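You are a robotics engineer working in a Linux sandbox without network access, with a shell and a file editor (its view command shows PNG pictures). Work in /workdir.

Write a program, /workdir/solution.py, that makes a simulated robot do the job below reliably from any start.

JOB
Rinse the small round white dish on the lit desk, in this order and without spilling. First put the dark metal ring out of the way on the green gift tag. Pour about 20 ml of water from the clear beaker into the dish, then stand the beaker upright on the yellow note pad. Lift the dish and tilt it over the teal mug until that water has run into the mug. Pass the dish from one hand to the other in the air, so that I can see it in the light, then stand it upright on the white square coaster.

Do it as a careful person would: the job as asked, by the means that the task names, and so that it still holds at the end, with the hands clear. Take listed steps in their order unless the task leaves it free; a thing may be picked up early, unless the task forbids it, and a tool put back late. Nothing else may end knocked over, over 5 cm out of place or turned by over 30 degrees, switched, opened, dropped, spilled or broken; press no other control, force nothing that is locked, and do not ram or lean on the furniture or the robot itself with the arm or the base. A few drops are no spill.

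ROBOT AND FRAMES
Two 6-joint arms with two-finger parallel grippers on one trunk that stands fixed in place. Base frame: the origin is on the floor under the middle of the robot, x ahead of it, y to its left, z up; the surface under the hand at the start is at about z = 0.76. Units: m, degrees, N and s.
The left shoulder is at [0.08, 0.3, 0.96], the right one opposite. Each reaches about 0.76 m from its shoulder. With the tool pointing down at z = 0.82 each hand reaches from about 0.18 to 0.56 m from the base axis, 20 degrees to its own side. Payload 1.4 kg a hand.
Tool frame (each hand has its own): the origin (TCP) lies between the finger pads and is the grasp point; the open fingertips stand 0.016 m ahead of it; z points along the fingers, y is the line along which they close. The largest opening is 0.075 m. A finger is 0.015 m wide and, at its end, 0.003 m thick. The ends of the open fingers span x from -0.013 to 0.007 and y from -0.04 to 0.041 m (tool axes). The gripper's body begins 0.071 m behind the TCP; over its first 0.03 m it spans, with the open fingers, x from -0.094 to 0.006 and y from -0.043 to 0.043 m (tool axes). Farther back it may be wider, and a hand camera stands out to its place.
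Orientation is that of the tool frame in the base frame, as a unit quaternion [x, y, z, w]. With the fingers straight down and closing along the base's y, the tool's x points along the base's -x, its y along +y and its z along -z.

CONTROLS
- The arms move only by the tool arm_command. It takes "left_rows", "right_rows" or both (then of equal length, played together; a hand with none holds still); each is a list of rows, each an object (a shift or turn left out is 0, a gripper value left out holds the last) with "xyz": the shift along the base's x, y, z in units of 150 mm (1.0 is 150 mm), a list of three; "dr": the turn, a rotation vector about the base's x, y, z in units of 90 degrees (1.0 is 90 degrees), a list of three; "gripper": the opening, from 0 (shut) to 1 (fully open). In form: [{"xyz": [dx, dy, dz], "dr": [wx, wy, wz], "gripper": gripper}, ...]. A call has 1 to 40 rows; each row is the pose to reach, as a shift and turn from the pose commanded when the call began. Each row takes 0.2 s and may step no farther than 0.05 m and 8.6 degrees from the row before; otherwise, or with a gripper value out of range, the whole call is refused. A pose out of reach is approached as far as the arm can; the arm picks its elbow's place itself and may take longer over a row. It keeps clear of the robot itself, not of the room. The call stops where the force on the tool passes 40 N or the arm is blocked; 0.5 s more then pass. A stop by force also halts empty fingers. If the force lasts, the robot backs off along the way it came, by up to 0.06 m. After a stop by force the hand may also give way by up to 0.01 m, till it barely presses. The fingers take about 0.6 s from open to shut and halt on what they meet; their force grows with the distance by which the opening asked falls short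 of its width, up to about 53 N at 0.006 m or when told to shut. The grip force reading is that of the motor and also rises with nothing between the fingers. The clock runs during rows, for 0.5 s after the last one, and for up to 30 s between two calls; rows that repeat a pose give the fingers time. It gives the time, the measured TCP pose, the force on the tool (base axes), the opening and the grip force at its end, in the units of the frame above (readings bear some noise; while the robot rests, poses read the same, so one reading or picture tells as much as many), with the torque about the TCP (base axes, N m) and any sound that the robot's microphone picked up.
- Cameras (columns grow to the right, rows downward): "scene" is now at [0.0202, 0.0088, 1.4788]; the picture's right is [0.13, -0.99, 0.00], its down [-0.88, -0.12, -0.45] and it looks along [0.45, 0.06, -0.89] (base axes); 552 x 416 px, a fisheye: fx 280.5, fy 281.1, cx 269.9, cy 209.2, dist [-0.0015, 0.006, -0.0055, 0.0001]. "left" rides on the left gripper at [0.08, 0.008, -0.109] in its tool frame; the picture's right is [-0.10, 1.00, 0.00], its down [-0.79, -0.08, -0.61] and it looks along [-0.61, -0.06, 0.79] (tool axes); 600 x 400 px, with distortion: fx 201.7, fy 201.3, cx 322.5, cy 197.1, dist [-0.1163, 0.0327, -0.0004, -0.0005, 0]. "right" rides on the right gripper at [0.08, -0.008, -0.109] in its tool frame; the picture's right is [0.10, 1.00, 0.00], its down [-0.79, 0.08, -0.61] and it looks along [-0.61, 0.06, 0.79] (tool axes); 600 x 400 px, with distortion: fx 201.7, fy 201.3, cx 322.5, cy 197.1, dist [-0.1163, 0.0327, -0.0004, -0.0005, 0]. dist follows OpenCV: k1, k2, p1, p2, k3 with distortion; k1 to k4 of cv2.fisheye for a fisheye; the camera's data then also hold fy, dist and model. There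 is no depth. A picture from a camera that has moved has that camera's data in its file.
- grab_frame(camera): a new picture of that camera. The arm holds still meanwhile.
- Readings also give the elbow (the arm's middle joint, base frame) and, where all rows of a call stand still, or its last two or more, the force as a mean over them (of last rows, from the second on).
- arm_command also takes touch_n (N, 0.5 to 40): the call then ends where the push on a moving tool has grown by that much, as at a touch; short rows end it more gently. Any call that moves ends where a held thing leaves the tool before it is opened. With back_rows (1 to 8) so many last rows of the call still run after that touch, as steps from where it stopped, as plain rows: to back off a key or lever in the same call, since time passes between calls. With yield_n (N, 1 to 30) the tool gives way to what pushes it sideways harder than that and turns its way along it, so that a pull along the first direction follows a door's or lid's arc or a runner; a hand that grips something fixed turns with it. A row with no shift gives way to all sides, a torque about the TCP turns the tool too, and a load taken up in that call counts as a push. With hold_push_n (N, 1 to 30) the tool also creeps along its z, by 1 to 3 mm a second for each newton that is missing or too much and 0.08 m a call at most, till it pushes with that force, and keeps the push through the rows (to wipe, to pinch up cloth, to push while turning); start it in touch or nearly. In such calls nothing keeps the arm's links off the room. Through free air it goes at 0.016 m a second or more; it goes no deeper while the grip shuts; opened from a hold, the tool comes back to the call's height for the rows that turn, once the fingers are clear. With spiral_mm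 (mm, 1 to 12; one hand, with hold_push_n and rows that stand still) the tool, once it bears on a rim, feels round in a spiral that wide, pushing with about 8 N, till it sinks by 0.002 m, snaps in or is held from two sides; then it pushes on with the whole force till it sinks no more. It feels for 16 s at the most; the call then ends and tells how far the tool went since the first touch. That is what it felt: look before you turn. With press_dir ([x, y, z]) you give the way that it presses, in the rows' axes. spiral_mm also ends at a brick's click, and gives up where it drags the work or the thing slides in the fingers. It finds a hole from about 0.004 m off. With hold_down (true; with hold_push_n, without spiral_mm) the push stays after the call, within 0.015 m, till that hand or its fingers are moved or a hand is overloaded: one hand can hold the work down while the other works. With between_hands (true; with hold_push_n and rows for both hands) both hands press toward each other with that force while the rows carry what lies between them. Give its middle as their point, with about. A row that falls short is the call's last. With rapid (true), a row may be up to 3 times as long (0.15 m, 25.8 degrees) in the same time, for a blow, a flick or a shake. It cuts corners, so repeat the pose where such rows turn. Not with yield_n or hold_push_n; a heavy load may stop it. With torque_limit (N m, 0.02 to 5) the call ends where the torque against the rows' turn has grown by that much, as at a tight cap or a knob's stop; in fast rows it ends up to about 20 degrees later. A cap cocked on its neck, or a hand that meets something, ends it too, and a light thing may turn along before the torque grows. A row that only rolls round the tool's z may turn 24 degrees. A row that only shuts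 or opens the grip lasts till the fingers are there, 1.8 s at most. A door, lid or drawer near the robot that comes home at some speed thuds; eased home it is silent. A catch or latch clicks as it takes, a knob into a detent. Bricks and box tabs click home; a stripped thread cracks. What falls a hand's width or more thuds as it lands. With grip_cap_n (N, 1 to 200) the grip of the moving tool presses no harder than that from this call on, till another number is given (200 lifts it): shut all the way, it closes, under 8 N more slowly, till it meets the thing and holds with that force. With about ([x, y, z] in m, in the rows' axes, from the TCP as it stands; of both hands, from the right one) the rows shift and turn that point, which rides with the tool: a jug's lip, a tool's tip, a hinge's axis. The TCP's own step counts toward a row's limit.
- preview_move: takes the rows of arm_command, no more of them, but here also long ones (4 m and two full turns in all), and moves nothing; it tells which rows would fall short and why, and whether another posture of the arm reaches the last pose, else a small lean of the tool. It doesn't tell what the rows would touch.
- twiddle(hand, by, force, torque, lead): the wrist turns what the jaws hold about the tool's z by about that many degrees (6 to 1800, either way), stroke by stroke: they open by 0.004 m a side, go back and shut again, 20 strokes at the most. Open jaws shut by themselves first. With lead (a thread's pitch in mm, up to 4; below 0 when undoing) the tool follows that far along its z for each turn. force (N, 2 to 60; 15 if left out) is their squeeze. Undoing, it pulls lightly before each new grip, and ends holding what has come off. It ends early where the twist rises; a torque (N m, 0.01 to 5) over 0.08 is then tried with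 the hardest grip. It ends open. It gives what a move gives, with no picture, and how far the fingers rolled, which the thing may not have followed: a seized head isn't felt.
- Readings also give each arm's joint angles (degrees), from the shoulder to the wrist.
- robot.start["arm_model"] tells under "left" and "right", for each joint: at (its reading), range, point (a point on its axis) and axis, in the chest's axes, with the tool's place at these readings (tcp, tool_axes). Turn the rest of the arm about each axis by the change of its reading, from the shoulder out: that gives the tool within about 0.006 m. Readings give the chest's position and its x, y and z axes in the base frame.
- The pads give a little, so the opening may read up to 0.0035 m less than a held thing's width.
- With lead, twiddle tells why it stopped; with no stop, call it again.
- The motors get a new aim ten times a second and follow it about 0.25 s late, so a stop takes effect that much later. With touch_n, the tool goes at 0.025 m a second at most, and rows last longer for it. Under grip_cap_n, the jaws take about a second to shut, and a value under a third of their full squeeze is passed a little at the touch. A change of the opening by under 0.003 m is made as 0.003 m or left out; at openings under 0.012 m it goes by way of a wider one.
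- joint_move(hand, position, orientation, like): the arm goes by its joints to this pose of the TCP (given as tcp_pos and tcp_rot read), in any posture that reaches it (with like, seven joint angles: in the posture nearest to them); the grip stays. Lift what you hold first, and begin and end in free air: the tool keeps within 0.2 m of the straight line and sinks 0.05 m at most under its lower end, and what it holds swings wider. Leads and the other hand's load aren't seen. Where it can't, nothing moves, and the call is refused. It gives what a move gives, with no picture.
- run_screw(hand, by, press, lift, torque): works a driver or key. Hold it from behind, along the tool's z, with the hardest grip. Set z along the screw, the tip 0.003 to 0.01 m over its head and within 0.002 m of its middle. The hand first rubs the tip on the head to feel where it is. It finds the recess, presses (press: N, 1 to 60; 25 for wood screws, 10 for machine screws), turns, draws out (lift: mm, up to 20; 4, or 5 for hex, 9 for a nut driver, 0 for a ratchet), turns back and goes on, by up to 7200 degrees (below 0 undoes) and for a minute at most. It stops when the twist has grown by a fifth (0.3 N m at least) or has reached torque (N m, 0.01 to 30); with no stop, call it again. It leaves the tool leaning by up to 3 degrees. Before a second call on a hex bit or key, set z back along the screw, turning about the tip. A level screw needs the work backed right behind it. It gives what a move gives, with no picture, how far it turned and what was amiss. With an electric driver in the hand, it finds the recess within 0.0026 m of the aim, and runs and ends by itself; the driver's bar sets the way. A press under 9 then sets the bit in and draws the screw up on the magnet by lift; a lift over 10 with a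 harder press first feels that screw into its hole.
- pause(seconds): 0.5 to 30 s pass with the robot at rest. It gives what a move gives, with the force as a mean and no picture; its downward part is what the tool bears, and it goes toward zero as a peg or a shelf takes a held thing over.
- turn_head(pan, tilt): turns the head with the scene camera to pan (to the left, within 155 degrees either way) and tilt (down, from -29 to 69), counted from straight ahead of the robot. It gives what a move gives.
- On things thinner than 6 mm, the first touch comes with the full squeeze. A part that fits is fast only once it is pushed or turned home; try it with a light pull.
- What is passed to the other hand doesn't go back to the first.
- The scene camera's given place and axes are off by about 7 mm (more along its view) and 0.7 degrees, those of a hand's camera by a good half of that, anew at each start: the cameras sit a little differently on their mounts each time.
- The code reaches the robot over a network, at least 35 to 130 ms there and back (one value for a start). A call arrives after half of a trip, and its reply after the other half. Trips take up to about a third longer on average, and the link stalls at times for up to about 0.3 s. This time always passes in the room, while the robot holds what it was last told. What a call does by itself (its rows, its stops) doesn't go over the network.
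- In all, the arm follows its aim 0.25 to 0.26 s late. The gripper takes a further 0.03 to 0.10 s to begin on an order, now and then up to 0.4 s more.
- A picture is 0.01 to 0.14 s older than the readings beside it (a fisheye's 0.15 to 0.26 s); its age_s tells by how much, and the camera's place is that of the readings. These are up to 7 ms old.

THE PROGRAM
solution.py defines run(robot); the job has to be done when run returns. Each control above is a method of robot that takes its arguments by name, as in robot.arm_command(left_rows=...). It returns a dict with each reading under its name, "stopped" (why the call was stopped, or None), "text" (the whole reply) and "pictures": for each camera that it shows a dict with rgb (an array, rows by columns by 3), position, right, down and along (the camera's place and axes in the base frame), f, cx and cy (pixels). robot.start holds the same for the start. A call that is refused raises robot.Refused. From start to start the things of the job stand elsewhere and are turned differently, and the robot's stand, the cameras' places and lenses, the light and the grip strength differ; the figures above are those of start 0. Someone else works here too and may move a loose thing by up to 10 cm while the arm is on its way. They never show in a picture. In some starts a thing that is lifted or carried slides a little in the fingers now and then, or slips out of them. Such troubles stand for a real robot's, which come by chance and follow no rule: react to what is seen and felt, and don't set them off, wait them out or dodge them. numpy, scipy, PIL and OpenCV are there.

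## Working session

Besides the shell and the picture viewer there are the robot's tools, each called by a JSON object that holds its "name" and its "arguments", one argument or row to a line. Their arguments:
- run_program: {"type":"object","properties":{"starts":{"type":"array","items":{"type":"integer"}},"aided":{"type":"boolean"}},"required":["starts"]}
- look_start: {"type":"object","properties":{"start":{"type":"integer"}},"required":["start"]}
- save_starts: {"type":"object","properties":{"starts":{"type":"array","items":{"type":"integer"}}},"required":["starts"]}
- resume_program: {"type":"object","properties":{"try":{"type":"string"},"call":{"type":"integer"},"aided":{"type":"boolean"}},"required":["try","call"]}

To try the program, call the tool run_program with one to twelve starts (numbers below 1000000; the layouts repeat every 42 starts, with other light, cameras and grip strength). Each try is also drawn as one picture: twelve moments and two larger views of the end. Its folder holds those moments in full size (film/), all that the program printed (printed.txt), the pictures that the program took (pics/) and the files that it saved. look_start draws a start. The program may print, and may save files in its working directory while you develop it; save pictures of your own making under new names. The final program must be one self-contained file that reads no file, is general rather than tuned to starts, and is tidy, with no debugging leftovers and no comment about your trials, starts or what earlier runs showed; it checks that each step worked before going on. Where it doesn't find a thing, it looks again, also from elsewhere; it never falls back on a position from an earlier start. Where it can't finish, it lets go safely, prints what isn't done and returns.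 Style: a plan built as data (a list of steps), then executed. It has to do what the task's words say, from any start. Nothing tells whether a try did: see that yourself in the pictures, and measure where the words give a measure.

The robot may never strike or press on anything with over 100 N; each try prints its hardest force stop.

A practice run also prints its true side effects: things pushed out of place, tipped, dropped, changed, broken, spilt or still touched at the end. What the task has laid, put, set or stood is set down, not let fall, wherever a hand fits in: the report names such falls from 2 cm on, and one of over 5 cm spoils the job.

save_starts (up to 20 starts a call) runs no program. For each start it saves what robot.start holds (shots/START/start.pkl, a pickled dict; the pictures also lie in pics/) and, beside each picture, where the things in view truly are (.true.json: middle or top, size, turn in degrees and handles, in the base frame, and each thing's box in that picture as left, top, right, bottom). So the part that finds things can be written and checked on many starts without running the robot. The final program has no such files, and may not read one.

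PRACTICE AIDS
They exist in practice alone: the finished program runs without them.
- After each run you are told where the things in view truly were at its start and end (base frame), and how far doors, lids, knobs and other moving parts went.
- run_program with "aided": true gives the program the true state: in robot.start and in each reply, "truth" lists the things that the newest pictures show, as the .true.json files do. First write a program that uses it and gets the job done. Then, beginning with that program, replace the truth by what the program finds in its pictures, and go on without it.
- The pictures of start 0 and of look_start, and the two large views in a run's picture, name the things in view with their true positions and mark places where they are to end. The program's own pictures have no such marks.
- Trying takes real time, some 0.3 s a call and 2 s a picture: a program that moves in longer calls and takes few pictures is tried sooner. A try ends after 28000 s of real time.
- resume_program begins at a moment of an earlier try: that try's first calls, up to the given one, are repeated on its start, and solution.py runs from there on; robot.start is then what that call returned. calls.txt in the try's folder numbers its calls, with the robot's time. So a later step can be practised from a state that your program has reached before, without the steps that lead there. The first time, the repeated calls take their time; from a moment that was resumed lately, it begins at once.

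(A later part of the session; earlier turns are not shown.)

{"name": "run_program", "arguments": {
  "starts": [0,8,3]
}}

```text
start 0: the program ran to its end; ended at 219 s after 125 calls; force stops 0; side effects: none; picture: runs/010_start0/film.png
truly, at the start (base frame, m): napkin ring middle [0.47, 0.03, 0.773], turned -90.0 degrees; gift tag middle [0.699, 0.128, 0.761], turned -168.0 degrees; water beaker middle [0.47, 0.17, 0.815], turned -90.0 degrees; pin dish middle [0.47, 0.03, 0.773], turned -90.0 degrees; note pad middle [0.565, 0.165, 0.766], turned -90.0 degrees; mug middle [0.477, -0.115, 0.807], turned 60.0 degrees; blank coaster middle [0.679, -0.014, 0.762], turned 77.0 degrees; bookplate middle [0.55, -0.4, 0.761], turned -94.0 degrees; copy paper stack middle [0.587, 0.36, 0.776], turned -90.0 degrees; stapler head middle [0.518, -0.54, 0.808], turned to -0.0 degrees (shut 0.0, open 12.0); desk light switch middle [0.638, -0.158, 0.866], slid to 0.012 (shut 0.0, open 0.012); stapler middle [0.52, -0.54, 0.78], turned -90.0 degrees; desk top drawer middle [0.597, 0.223, 0.663], slid to 0.0 (shut 0.0, open 0.368); printer test page button middle [0.68, 0.465, 0.912], slid to -0.0 (shut 0.0, open 0.002); printer power button middle [0.68, 0.495, 0.912], slid to -0.0 (shut 0.0, open 0.002); printer middle [0.661, 0.36, 0.834], turned -90.0 degrees
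truly, at the end (base frame, m): napkin ring middle [0.699, 0.126, 0.77], turned -48.0 degrees; gift tag middle [0.699, 0.128, 0.761], turned -168.0 degrees; water beaker middle [0.567, 0.165, 0.827], turned -105.0 degrees; pin dish middle [0.678, -0.017, 0.777], turned 155.0 degrees; note pad middle [0.565, 0.165, 0.766], turned -90.0 degrees; mug middle [0.477, -0.115, 0.807], turned 60.0 degrees; blank coaster middle [0.679, -0.014, 0.762], turned 77.0 degrees; stapler head middle [0.518, -0.54, 0.808], turned to -0.0 degrees (shut 0.0, open 12.0); bookplate middle [0.55, -0.4, 0.761], turned -94.0 degrees; stapler middle [0.52, -0.54, 0.78], turned -90.0 degrees; copy paper stack middle [0.587, 0.36, 0.776], turned -90.0 degrees; hole punch lever middle [0.537, -0.67, 0.883], turned to -0.0 degrees (shut 0.0, open 32.0); printer test page button middle [0.68, 0.465, 0.912], slid to -0.0 (shut 0.0, open 0.002)
truly, parts that move: stapler head turns from 0 (shut) to 12 (open) degrees: -0 at the start, -0 to -0 on the way, -0 at the end; desk light switch slides from 0 (shut) to 12 (open) mm: 12 at the start, 12 to 12 on the way, 12 at the end; desk top drawer slides from 0 (shut) to 368 (open) mm: 0 at the start, 0 to 0 on the way, 0 at the end; printer test page button slides from 0 (shut) to 2 (open) mm: -0 at the start, -0 to -0 on the way, -0 at the end; printer power button slides from 0 (shut) to 2 (open) mm: -0 at the start, -0 to -0 on the way, -0 at the end; hole punch lever turns from 0 (shut) to 32 (open) degrees: -0 at the start, -0 to -0 on the way, -0 at the end; hole punch ram slides from 0 (shut) to 16 (open) mm: -0 at the start, -0 to -0 on the way, -0 at the end; desk middle drawer slides from 0 (shut) to 368 (open) mm: 0 at the start, 0 to 0 on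 the way, 0 at the end

start 8: the program ran to its end; ended at 247 s after 137 calls; force stops 0; side effects: none; picture: runs/010_start8/film.png
truly, at the start (base frame, m): napkin ring middle [0.42, -0.02, 0.773], turned -90.0 degrees; gift tag middle [0.624, 0.044, 0.761], turned 66.0 degrees; water beaker middle [0.42, 0.12, 0.815], turned -90.0 degrees; pin dish middle [0.42, -0.02, 0.773], turned -90.0 degrees; note pad middle [0.515, 0.115, 0.766], turned -90.0 degrees; mug middle [0.427, -0.179, 0.807], turned -130.0 degrees; blank coaster middle [0.614, -0.087, 0.762], turned -101.0 degrees; copy paper stack middle [0.537, 0.31, 0.776], turned -90.0 degrees; desk light switch middle [0.588, -0.208, 0.866], slid to 0.012 (shut 0.0, open 0.012); bookplate middle [0.5, -0.45, 0.761], turned -94.0 degrees; printer test page button middle [0.63, 0.415, 0.912], slid to -0.0 (shut 0.0, open 0.002); printer power button middle [0.63, 0.445, 0.912], slid to -0.0 (shut 0.0, open 0.002); desk top drawer middle [0.547, 0.173, 0.663], slid to 0.0 (shut 0.0, open 0.368); printer middle [0.611, 0.31, 0.834], turned -90.0 degrees; stapler head middle [0.468, -0.59, 0.808], turned to -0.0 degrees (shut 0.0, open 12.0); stapler middle [0.47, -0.59, 0.78], turned -90.0 degrees
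truly, at the end (base frame, m): napkin ring middle [0.627, 0.043, 0.77], turned -92.0 degrees; gift tag middle [0.624, 0.044, 0.761], turned 66.0 degrees; water beaker middle [0.511, 0.117, 0.827], turned -111.0 degrees; pin dish middle [0.612, -0.087, 0.777], turned 34.0 degrees; note pad middle [0.515, 0.115, 0.766], turned -90.0 degrees; mug middle [0.427, -0.179, 0.807], turned -130.0 degrees; blank coaster middle [0.614, -0.087, 0.762], turned -101.0 degrees; bookplate middle [0.5, -0.45, 0.761], turned -94.0 degrees; copy paper stack middle [0.537, 0.31, 0.776], turned -90.0 degrees; stapler head middle [0.468, -0.59, 0.808], turned to -0.0 degrees (shut 0.0, open 12.0); desk light switch middle [0.588, -0.208, 0.866], slid to 0.012 (shut 0.0, open 0.012); stapler middle [0.47, -0.59, 0.78], turned -90.0 degrees; printer test page button middle [0.63, 0.415, 0.912], slid to -0.0 (shut 0.0, open 0.002); printer power button middle [0.63, 0.445, 0.912], slid to -0.0 (shut 0.0, open 0.002); hole punch lever middle [0.487, -0.72, 0.883], turned to -0.0 degrees (shut 0.0, open 32.0)
truly, parts that move: desk light switch slides from 0 (shut) to 12 (open) mm: 12 at the start, 12 to 12 on the way, 12 at the end; printer test page button slides from 0 (shut) to 2 (open) mm: -0 at the start, -0 to -0 on the way, -0 at the end; printer power button slides from 0 (shut) to 2 (open) mm: -0 at the start, -0 to -0 on the way, -0 at the end; desk top drawer slides from 0 (shut) to 368 (open) mm: 0 at the start, 0 to 0 on the way, 0 at the end; stapler head turns from 0 (shut) to 12 (open) degrees: -0 at the start, -0 to -0 on the way, -0 at the end; desk middle drawer slides from 0 (shut) to 368 (open) mm: 0 at the start, 0 to 0 on the way, 0 at the end; hole punch lever turns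 from 0 (shut) to 32 (open) degrees: -0 at the start, -0 to -0 on the way, -0 at the end; printer toner lid turns from 0 (shut) to 80 (open) degrees: -0 at the start, -0 to -0 on the way, -0 at the end
pass the dish to the other hand: the right arm was stopped: stopped in row 13 (right hand): the arm was blocked (forearm on something outside); the commanded pose is now the measured one
pass the dish to the other hand: the right arm was stopped: stopped in row 6 (right hand): the arm was blocked (forearm on something outside); the commanded pose is now the measured one

start 3: the program ran to its end; ended at 274 s after 165 calls; force stops 0; side effects: dish is still touched; picture: runs/010_start3/film.png
truly, at the start (base frame, m): napkin ring middle [0.42, -0.02, 0.773], turned -90.0 degrees; gift tag middle [0.548, -0.009, 0.761], turned -70.0 degrees; water beaker middle [0.42, 0.12, 0.815], turned -90.0 degrees; pin dish middle [0.42, -0.02, 0.773], turned -90.0 degrees; note pad middle [0.515, 0.085, 0.766], turned 83.0 degrees; mug middle [0.401, -0.215, 0.807], turned -176.0 degrees; blank coaster middle [0.655, -0.022, 0.762], turned -179.0 degrees; copy paper stack middle [0.537, 0.31, 0.776], turned -90.0 degrees; desk light switch middle [0.588, -0.208, 0.866], slid to 0.012 (shut 0.0, open 0.012); bookplate middle [0.5, -0.45, 0.761], turned -94.0 degrees; printer test page button middle [0.63, 0.415, 0.912], slid to -0.0 (shut 0.0, open 0.002); printer power button middle [0.63, 0.445, 0.912], slid to -0.0 (shut 0.0, open 0.002); desk top drawer middle [0.547, 0.173, 0.663], slid to 0.0 (shut 0.0, open 0.368); printer middle [0.611, 0.31, 0.834], turned -90.0 degrees; stapler head middle [0.468, -0.59, 0.808], turned to -0.0 degrees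 (shut 0.0, open 12.0); stapler middle [0.47, -0.59, 0.78], turned -90.0 degrees
truly, at the end (base frame, m): napkin ring middle [0.553, -0.006, 0.77], turned -87.0 degrees; gift tag middle [0.548, -0.009, 0.761], turned -70.0 degrees; water beaker middle [0.518, 0.085, 0.827], turned -110.0 degrees; pin dish middle [0.42, -0.009, 0.923], turned -153.0 degrees; note pad middle [0.515, 0.085, 0.766], turned 82.0 degrees; mug middle [0.401, -0.215, 0.807], turned -176.0 degrees; blank coaster middle [0.655, -0.022, 0.762], turned -179.0 degrees; desk light switch middle [0.588, -0.208, 0.866], slid to 0.012 (shut 0.0, open 0.012); desk top drawer middle [0.547, 0.173, 0.663], slid to 0.0 (shut 0.0, open 0.368); copy paper stack middle [0.537, 0.31, 0.776], turned -90.0 degrees; printer middle [0.611, 0.31, 0.834], turned -90.0 degrees; coiled cable middle [0.638, -0.112, 1.303]; coiled cable middle [0.638, 0.078, 1.303]; printer toner lid middle [0.758, 0.31, 0.914], turned to -0.0 degrees (shut 0.0, open 80.0); bookplate middle [0.5, -0.45, 0.761], turned -94.0 degrees
truly, parts that move: desk light switch slides from 0 (shut) to 12 (open) mm: 12 at the start, 12 to 12 on the way, 12 at the end; printer test page button slides from 0 (shut) to 2 (open) mm: -0 at the start, -0 to -0 on the way, -0 at the end; printer power button slides from 0 (shut) to 2 (open) mm: -0 at the start, -0 to -0 on the way, -0 at the end; desk top drawer slides from 0 (shut) to 368 (open) mm: 0 at the start, 0 to 0 on the way, 0 at the end; stapler head turns from 0 (shut) to 12 (open) degrees: -0 at the start, -0 to -0 on the way, -0 at the end; hole punch lever turns from 0 (shut) to 32 (open) degrees: -0 at the start, -0 to -0 on the way, -0 at the end; desk middle drawer slides from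 0 (shut) to 368 (open) mm: 0 at the start, 0 to 0 on the way, 0 at the end; printer toner lid turns from 0 (shut) to 80 (open) degrees: -0 at the start, -0 to -0 on the way, -0 at the end
pass the dish to the other hand: the right camera doesn't show the dish
pass the dish to the other hand: the right camera doesn't show the dish
pass the dish to the other hand: the right camera doesn't show the dish
pass the dish to the other hand: the right camera doesn't show the dish
pass the dish to the other hand: the right camera doesn't show the dish
gave up pass the dish to the other hand
```

```bash
cd /workdir; for s in 0 8 3; do echo "--- $s"; grep -E "=====|== state|LEVEL|PULSE|POURED|SETBACK|!!|^held|^grip|moved [a-z]|pour plan|emptying plan|set down" runs/010_start$s/log.txt | cut -c1-200; done
```

```text
--- 0
===== 0 find the things on the desk
== state 0 after call 5 real 7s
===== 1 set the left hand right by its camera
== state 1 after call 12 real 19s
===== 2 set the right hand right by its camera
== state 2 after call 19 real 33s
===== 3 put the ring on the gift tag
grip left 0 -> 0.0345 53.0 [0.468  0.0297 0.7901] [-0.3, 0.7, 2.7]
held left ring score 1.00 moved [ 0.6 -0.7 -2.5] [ 0.3  0.9 -0.2] gap 0.0345
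set down ring cost 1.35 [-0.0071 -0.0016  0.001 ]
held left ring score 1.00 moved [0. 0. 0.] [0. 0. 0.] gap 0.0345
held left ring score 0.47 moved [0. 0. 0.] [0. 0. 0.] gap 0.0345
grip left 0.045 -> 0.0444 0.1 [0.6978 0.1228 0.788 ] [0.5, -0.3, 0.2]
== state 3 after call 42 real 73s
===== 4 pour 20 ml into the dish
grip left 0 -> 0.0687 52.5 [0.4786 0.1672 0.8261] [-3.0, 1.5, 3.7]
held left beaker score 0.71 moved [-0.2 -1.  -0. ] [-0.   0.1 -0. ] gap 0.0687
pour plan 0.36 -60.00000000000001 50.0
held left beaker score 0.57 moved [0. 0. 0.] [0. 0. 0.] gap 0.0687
held left beaker score 0.60 moved [0. 0. 0.] [0. 0. 0.] gap 0.0687
LEVEL 45.9 margin 0.53 ml 126.7 [array([0.0456, 0.5309]), array([0.0461, 0.2184])]
held left beaker score 0.83 moved [0. 0. 0.] [0. 0. 0.] gap 0.0687
PULSE brim 63.7 excess 8.3 tilt now 57.3
held left beaker score 0.60 moved [0. 0. 0.] [0. 0. 0.] gap 0.0687
held left beaker score 0.55 moved [0. 0. 0.] [0. 0. 0.] gap 0.0687
LEVEL 39.4 margin 0.44 ml 106.8 [array([0.0396, 0.5248]), array([0.0393, 0.168 ])]
POURED 19.9
== state 4 after call 65 real 132s
===== 5 stand the beaker on the note pad
set down beaker cost 0.09 [0.    0.    0.012]
held left beaker score 0.69 moved [0. 0. 0.] [0. 0. 0.] gap 0.0687
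held left beaker score 0.84 moved [-0.1 -0.2  0.9] [ 0.1 -0.8 -0.1] gap 0.0687
grip left 0.075 -> 0.0751 0.1 [0.574  0.1635 0.8373] [-0.4, 0.1, 3.0]
== state 5 after call 77 real 155s
===== 6 empty the dish into the mug
grip left 0 -> 0.0023 52.9 [0.4538 0.0579 0.7887] [-2.3, 1.7, 2.4]
held left dish score 0.61 moved [-2.   0.6 -0. ] [-1.  -1.1  0.4] gap 0.0023
emptying plan 0.36 -145.10092084385894 -60.0
held left dish score 0.66 moved [ 0.   0.2 -1.6] [-1.3  0.2  0.5] gap 0.0023
held left dish score 0.73 moved [0. 0. 0.] [0. 0. 0.] gap 0.0023
held left dish score 0.09 moved [0. 0. 0.] [0. 0. 0.] gap 0.002
held left dish score 0.72 moved [-0.3  0.1 -0.1] [-0.8 -0.4  0.3] gap 0.002
== state 6 after call 98 real 221s
===== 7 pass the dish to the other hand
held left dish score 0.96 moved [0. 0. 0.] [0. 0. 0.] gap 0.002
grip right 0 -> 0.0041 53.1 [ 0.4638 -0.0414  0.9016] [1.0, -0.8, 1.1]
held right dish score 0.57 moved [-3.  -0.5 -1. ] [ 0.3 -4.4 -0.4] gap 0.0041
grip left 0.02 -> 0.02 0.1 [0.4885 0.0316 0.8975] [-6.5, 0.9, -1.0]
held right dish score 0.74 moved [-0.4 -1.4  1.5] [ 1.8 -0.2  0.2] gap 0.0041
== state 7 after call 113 real 247s
===== 8 stand the dish on the coaster
set down dish cost 0.40 [0.    0.    0.004]
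held right dish score 0.87 moved [-0.2 -0.3 -0. ] [ 0.9 -0.9 -0. ] gap 0.0041
held right dish score 0.79 moved [0. 0. 0.] [0. 0. 0.] gap 0.0038
grip right 0.02 -> 0.02 0.1 [ 0.6466 -0.0193  0.7955] [-0.5, -0.7, -0.4]
== state 8 after call 125 real 270s
--- 8
===== 0 find the things on the desk
== state 0 after call 5 real 7s
===== 1 set the left hand right by its camera
== state 1 after call 12 real 19s
===== 2 set the right hand right by its camera
== state 2 after call 19 real 34s
===== 3 put the ring on the gift tag
grip left 0 -> 0.0348 50.0 [ 0.424  -0.0169  0.7888] [-0.7, 0.5, 3.1]
held left ring score 1.00 moved [0. 0. 0.] [0. 0. 0.] gap 0.0348
set down ring cost 0.34 [0.    0.    0.001]
held left ring score 1.00 moved [0. 0. 0.] [0. 0. 0.] gap 0.0348
held left ring score 0.36 moved [0. 0. 0.] [0. 0. 0.] gap 0.0348
grip left 0.045 -> 0.0449 0.1 [0.6316 0.048  0.7883] [-1.8, 0.4, 1.4]
== state 3 after call 41 real 72s
===== 4 pour 20 ml into the dish
grip left 0 -> 0.0686 50.0 [0.4359 0.1186 0.8262] [-1.3, 0.7, 1.1]
held left beaker score 0.69 moved [-0.7 -0.5 -0.2] [-0.  -0.3  0. ] gap 0.0686
pour plan 0.64 -49.99999999999999 50.0
held left beaker score 0.68 moved [0. 0. 0.] [0. 0. 0.] gap 0.0686
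held left beaker score 0.59 moved [0. 0. 0.] [0. 0. 0.] gap 0.0686
LEVEL 44.2 margin 0.55 ml 121.5 [array([0.0441, 0.6387]), array([0.0443, 0.2341])]
held left beaker score 0.82 moved [0. 0. 0.] [0. 0. 0.] gap 0.0686
PULSE brim 64.4 excess 8.3 tilt now 57.7
held left beaker score 0.69 moved [0. 0. 0.] [0. 0. 0.] gap 0.0686
held left beaker score 0.61 moved [0. 0. 0.] [0. 0. 0.] gap 0.0686
LEVEL 37.7 margin 0.51 ml 101.7 [array([0.0378, 0.6543]), array([0.0377, 0.1684])]
POURED 19.8
== state 4 after call 66 real 134s
===== 5 stand the beaker on the note pad
set down beaker cost 0.13 [0.    0.    0.012]
held left beaker score 0.56 moved [0. 0. 0.] [0. 0. 0.] gap 0.0686
held left beaker score 0.83 moved [ 0.1 -0.1  0.5] [ 0.  -0.3 -0.1] gap 0.0686
grip left 0.075 -> 0.0749 0.0 [0.5315 0.1136 0.8373] [-1.6, -0.3, 2.4]
== state 5 after call 77 real 155s
===== 6 empty the dish into the mug
grip right 0 -> 0.0022 49.7 [ 0.3971 -0.0206  0.7934] [-0.7, -0.4, 3.6]
held right dish score 0.07 moved [0. 0. 0.] [0. 0. 0.] gap 0.0022
emptying plan 0.51 106.62809274489243 60.0
held right dish score 0.59 moved [  7.5  -0.4 -11.5] [ 0.4 -2.8 -0.3] gap 0.0022
held right dish score 0.39 moved [0. 0. 0.] [0. 0. 0.] gap 0.0019
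held right dish score 0.84 moved [-0.5  0.4 -0.4] [0.9 0.8 0.1] gap 0.0019
held right dish score 0.77 moved [0.2 0.1 0.3] [ 0.6 -0.8 -0.1] gap 0.0019
== state 6 after call 98 real 224s
===== 7 pass the dish to the other hand
!! call 100 arm_command stopped in row 13 (right hand): the arm was blocked (forearm on something outside); the commanded pose is now the measured one None clock: 187.4 / left_tcp_pos: [0.2652, 0.3643
SETBACK pass the dish to the other hand the right arm was stopped: stopped in row 13 (right hand): the arm was blocked (forearm on something outside); the commanded pose is now the measured one
!! call 106 arm_command stopped in row 6 (right hand): the arm was blocked (forearm on something outside); the commanded pose is now the measured one None clock: 194.6 / left_tcp_pos: [0.2653, 0.3642,
SETBACK pass the dish to the other hand the right arm was stopped: stopped in row 6 (right hand): the arm was blocked (forearm on something outside); the commanded pose is now the measured one
held right dish score 0.24 moved [0. 0. 0.] [0. 0. 0.] gap 0.0019
grip left 0 -> 0.0034 50.1 [0.4249 0.0503 0.8841] [5.4, -1.6, 2.0]
held left dish score 0.82 moved [-1.1 -0.6 -2.5] [ 0.7 -4.9  0.6] gap 0.0034
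grip right 0.02 -> 0.0199 0.1 [ 0.4267 -0.0249  0.8915] [-1.1, -1.4, -2.2]
held left dish score 0.97 moved [-1.   1.5  2.9] [-2.3  1.2 -0.4] gap 0.0029
== state 7 after call 126 real 273s
===== 8 stand the dish on the coaster
set down dish cost 0.39 [0.    0.    0.004]
held left dish score 0.97 moved [0. 0. 0.] [0. 0. 0.] gap 0.0029
held left dish score 0.90 moved [0. 0. 0.] [0. 0. 0.] gap 0.0029
grip left 0.02 -> 0.0199 0.0 [ 0.5908 -0.0715  0.7886] [-5.6, 3.4, 0.9]
== state 8 after call 137 real 296s
--- 3
===== 0 find the things on the desk
== state 0 after call 5 real 7s
===== 1 set the left hand right by its camera
== state 1 after call 12 real 18s
===== 2 set the right hand right by its camera
== state 2 after call 19 real 33s
===== 3 put the ring on the gift tag
grip right 0 -> 0.0348 49.9 [ 0.418  -0.0169  0.789 ] [-2.2, -1.4, 0.9]
held right ring score 1.00 moved [-0.2 -0.1 -1.7] [-0.   0.2  0.1] gap 0.0348
set down ring cost 0.33 [0.    0.    0.001]
held right ring score 1.00 moved [0. 0. 0.] [0. 0. 0.] gap 0.0348
held right ring score 0.94 moved [0. 0. 0.] [0. 0. 0.] gap 0.0348
grip right 0.045 -> 0.0446 0.1 [ 0.5501 -0.0058  0.7839] [-1.0, 0.5, 1.8]
== state 3 after call 41 real 66s
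===== 4 pour 20 ml into the dish
grip left 0 -> 0.0688 50.3 [0.4271 0.1278 0.8236] [-3.8, 1.5, 0.5]
held left beaker score 0.73 moved [-0.9 -0.4  0.7] [ 0.  -0.9 -0. ] gap 0.0688
pour plan 0.76 -50.00000000000001 50.0
held left beaker score 0.57 moved [0. 0. 0.] [0. 0. 0.] gap 0.0688
held left beaker score 0.58 moved [0. 0. 0.] [0. 0. 0.] gap 0.0688
LEVEL 53.1 margin 0.73 ml 149.3 [array([0.0528, 0.6489]), array([0.0534, 0.3115])]
held left beaker score 0.85 moved [-0.4  0.1 -0.6] [-0.   0.3  0.1] gap 0.0688
PULSE brim 60.4 excess 8.3 tilt now 54.5
held left beaker score 0.57 moved [0. 0. 0.] [0. 0. 0.] gap 0.0688
held left beaker score 0.61 moved [0. 0. 0.] [0. 0. 0.] gap 0.0688
LEVEL 45.4 margin 0.72 ml 125.1 [array([0.0452, 0.5879]), array([0.0455, 0.3525])]
POURED 24.1
== state 4 after call 66 real 131s
===== 5 stand the beaker on the note pad
set down beaker cost 0.09 [0.    0.    0.012]
held left beaker score 0.74 moved [0. 0. 0.] [0. 0. 0.] gap 0.0688
held left beaker score 0.89 moved [ 0.2  0.  -0.2] [0. 0. 0.] gap 0.0688
grip left 0.075 -> 0.075 0.1 [0.5224 0.09   0.8335] [-0.2, 0.8, 1.7]
== state 5 after call 78 real 159s
===== 6 empty the dish into the mug
grip left 0 -> 0.0049 50.0 [0.3918 0.0038 0.7897] [-2.4, 1.0, 0.6]
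held left dish score 0.79 moved [ 2.9 -0.6 -1.9] [-0.4 -0.1  0.3] gap 0.0049
emptying plan 0.63 -142.7336454342899 -80.0
held left dish score 0.45 moved [0. 0. 0.] [0. 0. 0.] gap 0.0049
held left dish score 0.72 moved [ 0.4  0.2 -0.4] [-0.8  0.4 -0. ] gap 0.0049
held left dish score 0.64 moved [0.2 0.4 0.8] [-0.7  1.  -0.1] gap 0.0046
held left dish score 0.69 moved [ 0.8 -0.1 -0.9] [-1.  -1.2  0.3] gap 0.0044
== state 6 after call 100 real 226s
===== 7 pass the dish to the other hand
held left dish score 1.00 moved [-0.3 -0.2  0.3] [-0.7 -0.5  0.1] gap 0.0044
SETBACK pass the dish to the other hand the right camera doesn't show the dish
grip right 0.02 -> 0.0198 0.1 [ 0.4146 -0.0602  0.9571] [0.5, -0.6, 2.6]
held left dish score 0.98 moved [0. 0. 0.] [0. 0. 0.] gap 0.0044
SETBACK pass the dish to the other hand the right camera doesn't show the dish
grip right 0.02 -> 0.0198 0.1 [ 0.4177 -0.0577  0.9586] [-2.1, -0.5, 0.2]
held left dish score 0.96 moved [0. 0. 0.] [0. 0. 0.] gap 0.0044
SETBACK pass the dish to the other hand the right camera doesn't show the dish
grip right 0.02 -> 0.0198 0.0 [ 0.4187 -0.0574  0.9558] [0.8, -0.7, 1.4]
held left dish score 0.92 moved [0. 0. 0.] [0. 0. 0.] gap 0.0044
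SETBACK pass the dish to the other hand the right camera doesn't show the dish
grip right 0.02 -> 0.0198 0.0 [ 0.4171 -0.0583  0.9568] [0.2, -1.1, 1.6]
held left dish score 0.93 moved [0. 0. 0.] [0. 0. 0.] gap 0.0044
SETBACK pass the dish to the other hand the right camera doesn't show the dish
```

View /workdir/runs/010_start0/film.png

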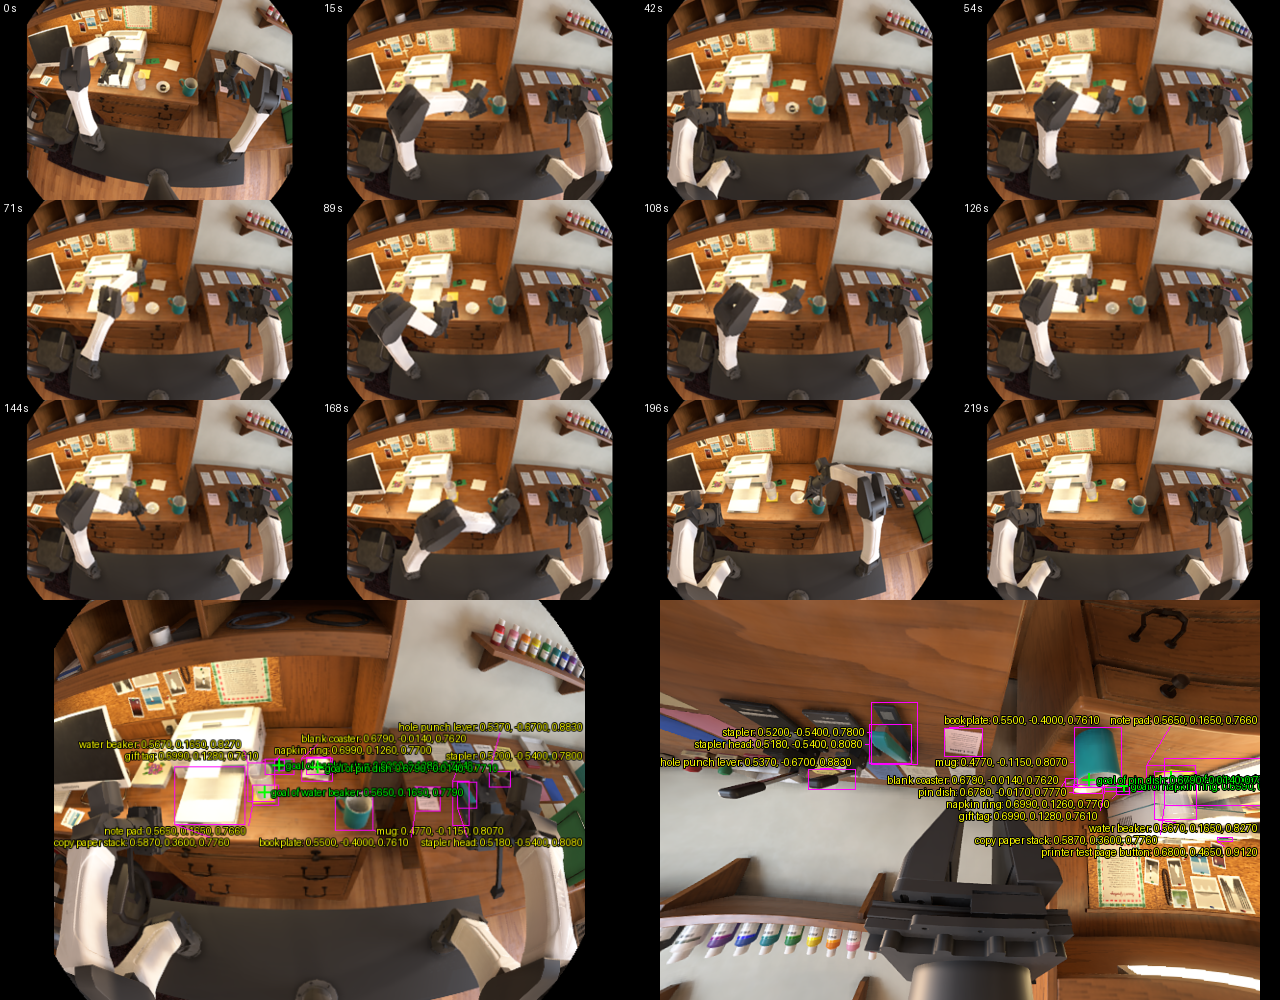

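```bash
cd /workdir; awk '/===== 6/,/== state 7/' runs/010_start8/log.txt | grep -v "^look\|^survey\|^plan dish [lr]" | cut -c1-420 | head -80
```

```text
===== 6 empty the dish into the mug
  > k045_scene
plan passing left 2.42
plan passing left 1.05
plan passing right 0.92
plan passing left 2.89
plan passing right 0.52
plan passing left 0.72
plan passing right 1.18
plan passing right 0.45
plan dish total 1.42
path right free 0.046
drive right 149.7 to [ 0.3684 -0.0357  0.8692] off [ 0.6  0.2 -0.7] [-0.  -0.2 -0.1] bias [ 0.13  0.09 -0.08  0.35  0.1   0.1 ] gap 0.0204
  > k046_right_dish
spot right dish score 1.00 off [-1.9  0.4 -0.2] sd [0.6 0.2 0.7]
drive right 152.3 to [ 0.3737 -0.0336  0.8109] off [-3.4  0.2 -2.1] [-0.4  0.5  0. ] bias [ 0.13  0.06 -0.1  -0.02  0.    0.1 ] gap 0.0204
  > k047_right_dish
spot right dish score 1.00 off [-0.3  1.  -0.3] sd [0.7 0.2 0.6]
drive right 154.3 to [ 0.3737 -0.0335  0.8109] off [0.7 1.7 0. ] [ 0.3 -0.3  0.2] bias [ 0.07  0.06 -0.09  0.34  0.05  0.11] gap 0.0204
drive right 156.8 to [ 0.3893 -0.0271  0.7862] off [1.1 1.6 0.9] [ 0.5 -0.3 -0.1] bias [ 0.07  0.06 -0.09  0.34  0.05  0.11] gap 0.0204
drive right 158.4 to [ 0.3893 -0.0271  0.7862] off [1.8 3.  1.4] [ 0.5 -0.5 -0. ] bias [ 0.07  0.06 -0.09  0.34  0.05  0.11] gap 0.0204
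grip right 0 -> 0.0022 49.7 [ 0.3971 -0.0206  0.7934] [-0.7, -0.4, 3.6]
drive right 162.2 to [ 0.3971 -0.0206  0.8334] off [-2.4 -2.4 -3.9] [-0.5  0.6  0.1] bias [ 0.12 -0.08 -0.28  0.21  0.05  0.11] gap 0.0022
  > k048_right_held
held right dish score 0.07 moved [0. 0. 0.] [0. 0. 0.] gap 0.0022
  > k049_scene
emptying plan 0.51 106.62809274489243 60.0
path right free 0.031
drive right 167.7 to [ 0.4389 -0.2234  0.9204] off [-0.8 -0.8 -0.9] [-0.5  0.1 -0.3] bias [ 0.09  0.07 -0.49  0.32 -0.3  -0.03] gap 0.0022
  > k050_right_held
held right dish score 0.59 moved [  7.5  -0.4 -11.5] [ 0.4 -2.8 -0.3] gap 0.0022
  > k051_right_mug
spot right mug score 0.65 off [ 0.8  5.8 -0.3] sd [0.5 0.5 1. ]
drive right 170.9 to [ 0.4494 -0.2163  0.9033] off [-0.7  0.1  0.7] [0.2 0.  0. ] bias [ 0.12  0.15 -0.53  0.25 -0.18 -0.  ] gap 0.0019
  > k052_right_held
held right dish score 0.39 moved [0. 0. 0.] [0. 0. 0.] gap 0.0019
  > k053_right_mug
spot right mug score 0.58 off [-1.6  0.9  0.7] sd [0.4 0.3 0.8]
drive right 175.9 to [ 0.4345 -0.1673  0.9248] off [-1.   1.5 -0.2] [0.8 0.4 0.5] bias [ 0.1   0.51 -0.84  0.68  0.37  0.45] gap 0.0019
  > k054_right_held
held right dish score 0.84 moved [-0.5  0.4 -0.4] [0.9 0.8 0.1] gap 0.0019
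  > k055_right_mug
spot right mug score 0.80 off [-0.9 -0.5  3.2] sd [0.3 0.2 0.4]
drive right 183.0 to [ 0.4487 -0.2187  0.8903] off [ 0.9 -0.7 -1.5] [-0.7  0.8 -0.2] bias [ 0.01  0.15 -0.3   0.15 -0.09  0.32] gap 0.0019
  > k056_right_held
held right dish score 0.77 moved [0.2 0.1 0.3] [ 0.6 -0.8 -0.1] gap 0.0019
== state 6 after call 98 real 224s
===== 7 pass the dish to the other hand
  > k057_scene
plan passing right 2.32
path right free 0.013
!! call 100 arm_command stopped in row 13 (right hand): the arm was blocked (forearm on something outside); the commanded pose is now the measured one None clock: 187.4 / left_tcp_pos: [0.2652, 0.3643, 0.9791] / left_tcp_rot: [-0.025, 0.947, -0.01, 0.319] / left_force: [0.5, 0.4, 0.2] / left_ft_torque: [0.0, 0.01, -0.01] / left_finger_gap: 0.0749 / left_finger_force: 0.0 / left_joint angles: [-25.8, -36.7, 0.0, 134.2
SETBACK pass the dish to the other hand the right arm was stopped: stopped in row 13 (right hand): the arm was blocked (forearm on something outside); the commanded pose is now the measured one
drive right 189.2 to [ 0.3895 -0.1135  0.9394] off [-2.8  0.2 -3.3] [-0.1  0.9 -0.3] bias [ 0.   -0.06 -0.46  0.14  0.03 -0.26] gap 0.0019
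desk [ 0.356  -0.249  -0.0019] fit 0.78 [-0.2113  1.0356 -0.0858]
  > k058_scene
  > k059_scene
plan passing right 2.32
path right free 0.039
!! call 106 arm_command stopped in row 6 (right hand): the arm was blocked (forearm on something outside); the commanded pose is now the measured one None clock: 194.6 / left_tcp_pos: [0.2653, 0.3642, 0.9791] / left_tcp_rot: [-0.025, 0.947, -0.01, 0.319] / left_force: [-0.7, -0.8, 0.2] / left_ft_torque: [-0.02, 0.07, 0.04] / left_finger_gap: 0.0749 / left_finger_force: 0.0 / left_joint angles: [-25.7, -36.7, 0.0, 134
SETBACK pass the dish to the other hand the right arm was stopped: stopped in row 6 (right hand): the arm was blocked (forearm on something outside); the commanded pose is now the measured one
drive right 196.8 to [ 0.376  -0.1119  0.9578] off [ 3.2  1.  -3.9] [-0.2 -0.2 -0. ] bias [-0.06  0.    0.19  0.38 -0.12 -0.07] gap 0.0019
desk [ 0.3565 -0.2487 -0.0014] fit 0.78 [-0.2193  0.9814 -0.0508]
  > k060_scene
  > k061_scene
plan passing right 2.32
path right free 0.041
drive right 203.3 to [ 0.4264 -0.0243  0.8933] off [ 2.4  0.3 -2.1] [ 0.3 -0.5 -0.1] bias [ 0.01 -0.11  0.08  0.93 -0.07 -0.07] gap 0.0019
  > k062_right_held
held right dish score 0.24 moved [0. 0. 0.] [0. 0. 0.] gap 0.0019
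drive right 205.2 to [ 0.4264 -0.0243  0.8933] off [ 0.3 -0.3 -1.3] [-0.1  0.2 -0.1] bias [ 0.01 -0.26  0.14  0.91 -0.07 -0.07] gap 0.0019
path left free 0.045
drive left 208.7 to [0.4206 0.0623 0.9777] off [ 1.7  1.3 -2.7] [0.  0.1 0.3] bias [-0.07  0.01 -0.18 -0.05 -0.14 -0.19] gap 0.0204
  > k063_left_dish
spot left dish score 0.75 off [ 1.2 13.8 -9.1] sd [0.4 0.6 1.1]
drive left 212.4 to [0.4215 0.0703 0.9104] off [ 0.8 -1.6 -0. ] [-0.   0.2 -0.2] bias [-0.18 -0.3   0.28 -0.31 -0.1  -0.17] gap 0.0204
  > k064_left_dish
spot left dish score 0.63 off [ 2.   0.7 -2.9] sd [0.5 0.7 0.9]
drive left 214.3 to [0.4234 0.0711 0.9076] off [ 0.9 -0.1 -0.6] [-0.2 -0.  -0.1] bias [-0.12 -0.3   0.39 -0.3  -0.1  -0.17] gap 0.0204
drive left 216.8 to [0.4229 0.0541 0.8828] off [ 1.   0.7 -0.2] [-0.4  0.2 -0.3] bias [-0.12 -0.3   0.39 -0.3  -0.1  -0.17] gap 0.0204
```

```bash
cd /workdir; awk '/===== 7/,/SETBACK/' runs/010_start3/log.txt | cut -c1-200 | head -30; ls runs/010_start3/*.jpg | sed -n 38,60p | xargs -n1 basename | tr '\n' ' '
```

```text
===== 7 pass the dish to the other hand
survey mug score 0.68 [ 0.4216 -0.2112  0.76  ] [-2. -2.]
survey ring score 1.00 [0.5579 0.001  0.761 ] [1. 1.]
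survey tag score 1.00 [ 0.5521 -0.0009  0.76  ] [0. 2.]
  > k057_scene
plan passing left 0.89
path left free 0.017
drive left 181.8 to [0.4243 0.0338 0.9361] off [ 1.8 -1.7 -2.7] [ 0.  -0.1  0.4] bias [-0.22  0.25 -0.39  0.34 -0.58 -0.36] gap 0.0044
  > k058_left_held
held left dish score 1.00 moved [-0.3 -0.2  0.3] [-0.7 -0.5  0.1] gap 0.0044
look left turn [-0.02  0.08 -0.1 ] sd [0.2  0.13 0.15] doubt 0.6 True
drive left 183.7 to [0.4243 0.0338 0.9361] off [-0.5  0.8 -0.2] [ 0.1  0.2 -0.2] bias [-0.18  0.16 -0.25  0.04 -0.55 -0.15] gap 0.0044
path right free 0.051
drive right 187.1 to [ 0.4172 -0.0638  1.0154] off [-0.1 -0.7 -1.8] [-0.4  0.2 -0.3] bias [ 0.14 -0.1   0.07 -0.01  0.07  0.06] gap 0.0198
look right turn [ 0.01 -0.51 -0.23] sd [0.18 0.2  0.13] doubt 0.6 True
  > k059_right_dish
spot right dish score 0.89 off [-4.1 -2.6 -1.6] sd [0.6 0.9 1.1]
drive right 190.5 to [ 0.4149 -0.0597  0.9559] off [-0.4 -0.3  1.4] [ 0.1 -0.3 -0.2] bias [ 0.16  0.19 -0.2   0.2   0.05 -0.06] gap 0.0198
look right turn [-0.14 -0.15 -0.12] sd [0.18 0.21 0.14] doubt 0.6 True
  > k060_right_dish
spot right dish score 0.32 off [ 0.6 -1.3  1.2] sd [1.4 1.8 1.4]
SETBACK pass the dish to the other hand the right camera doesn't show the dish
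k038_gauge.jpg k039_scene.jpg k040_left_held.jpg k041_left_pad.jpg k042_left_held.jpg k043_left_pad.jpg k044_left_beaker.jpg k045_scene.jpg k046_left_dish.jpg k047_left_dish.jpg k048_left_held.jpg k049_scene.jpg k050_left_held.jpg k051_left_mug.jpg k052_left_held.jpg k053_left_mug.jpg k054_left_held.jpg k055_left_mug.jpg k056_left_held.jpg k057_scene.jpg k058_left_held.jpg k059_right_dish.jpg k060_right_dish.jpg 
```

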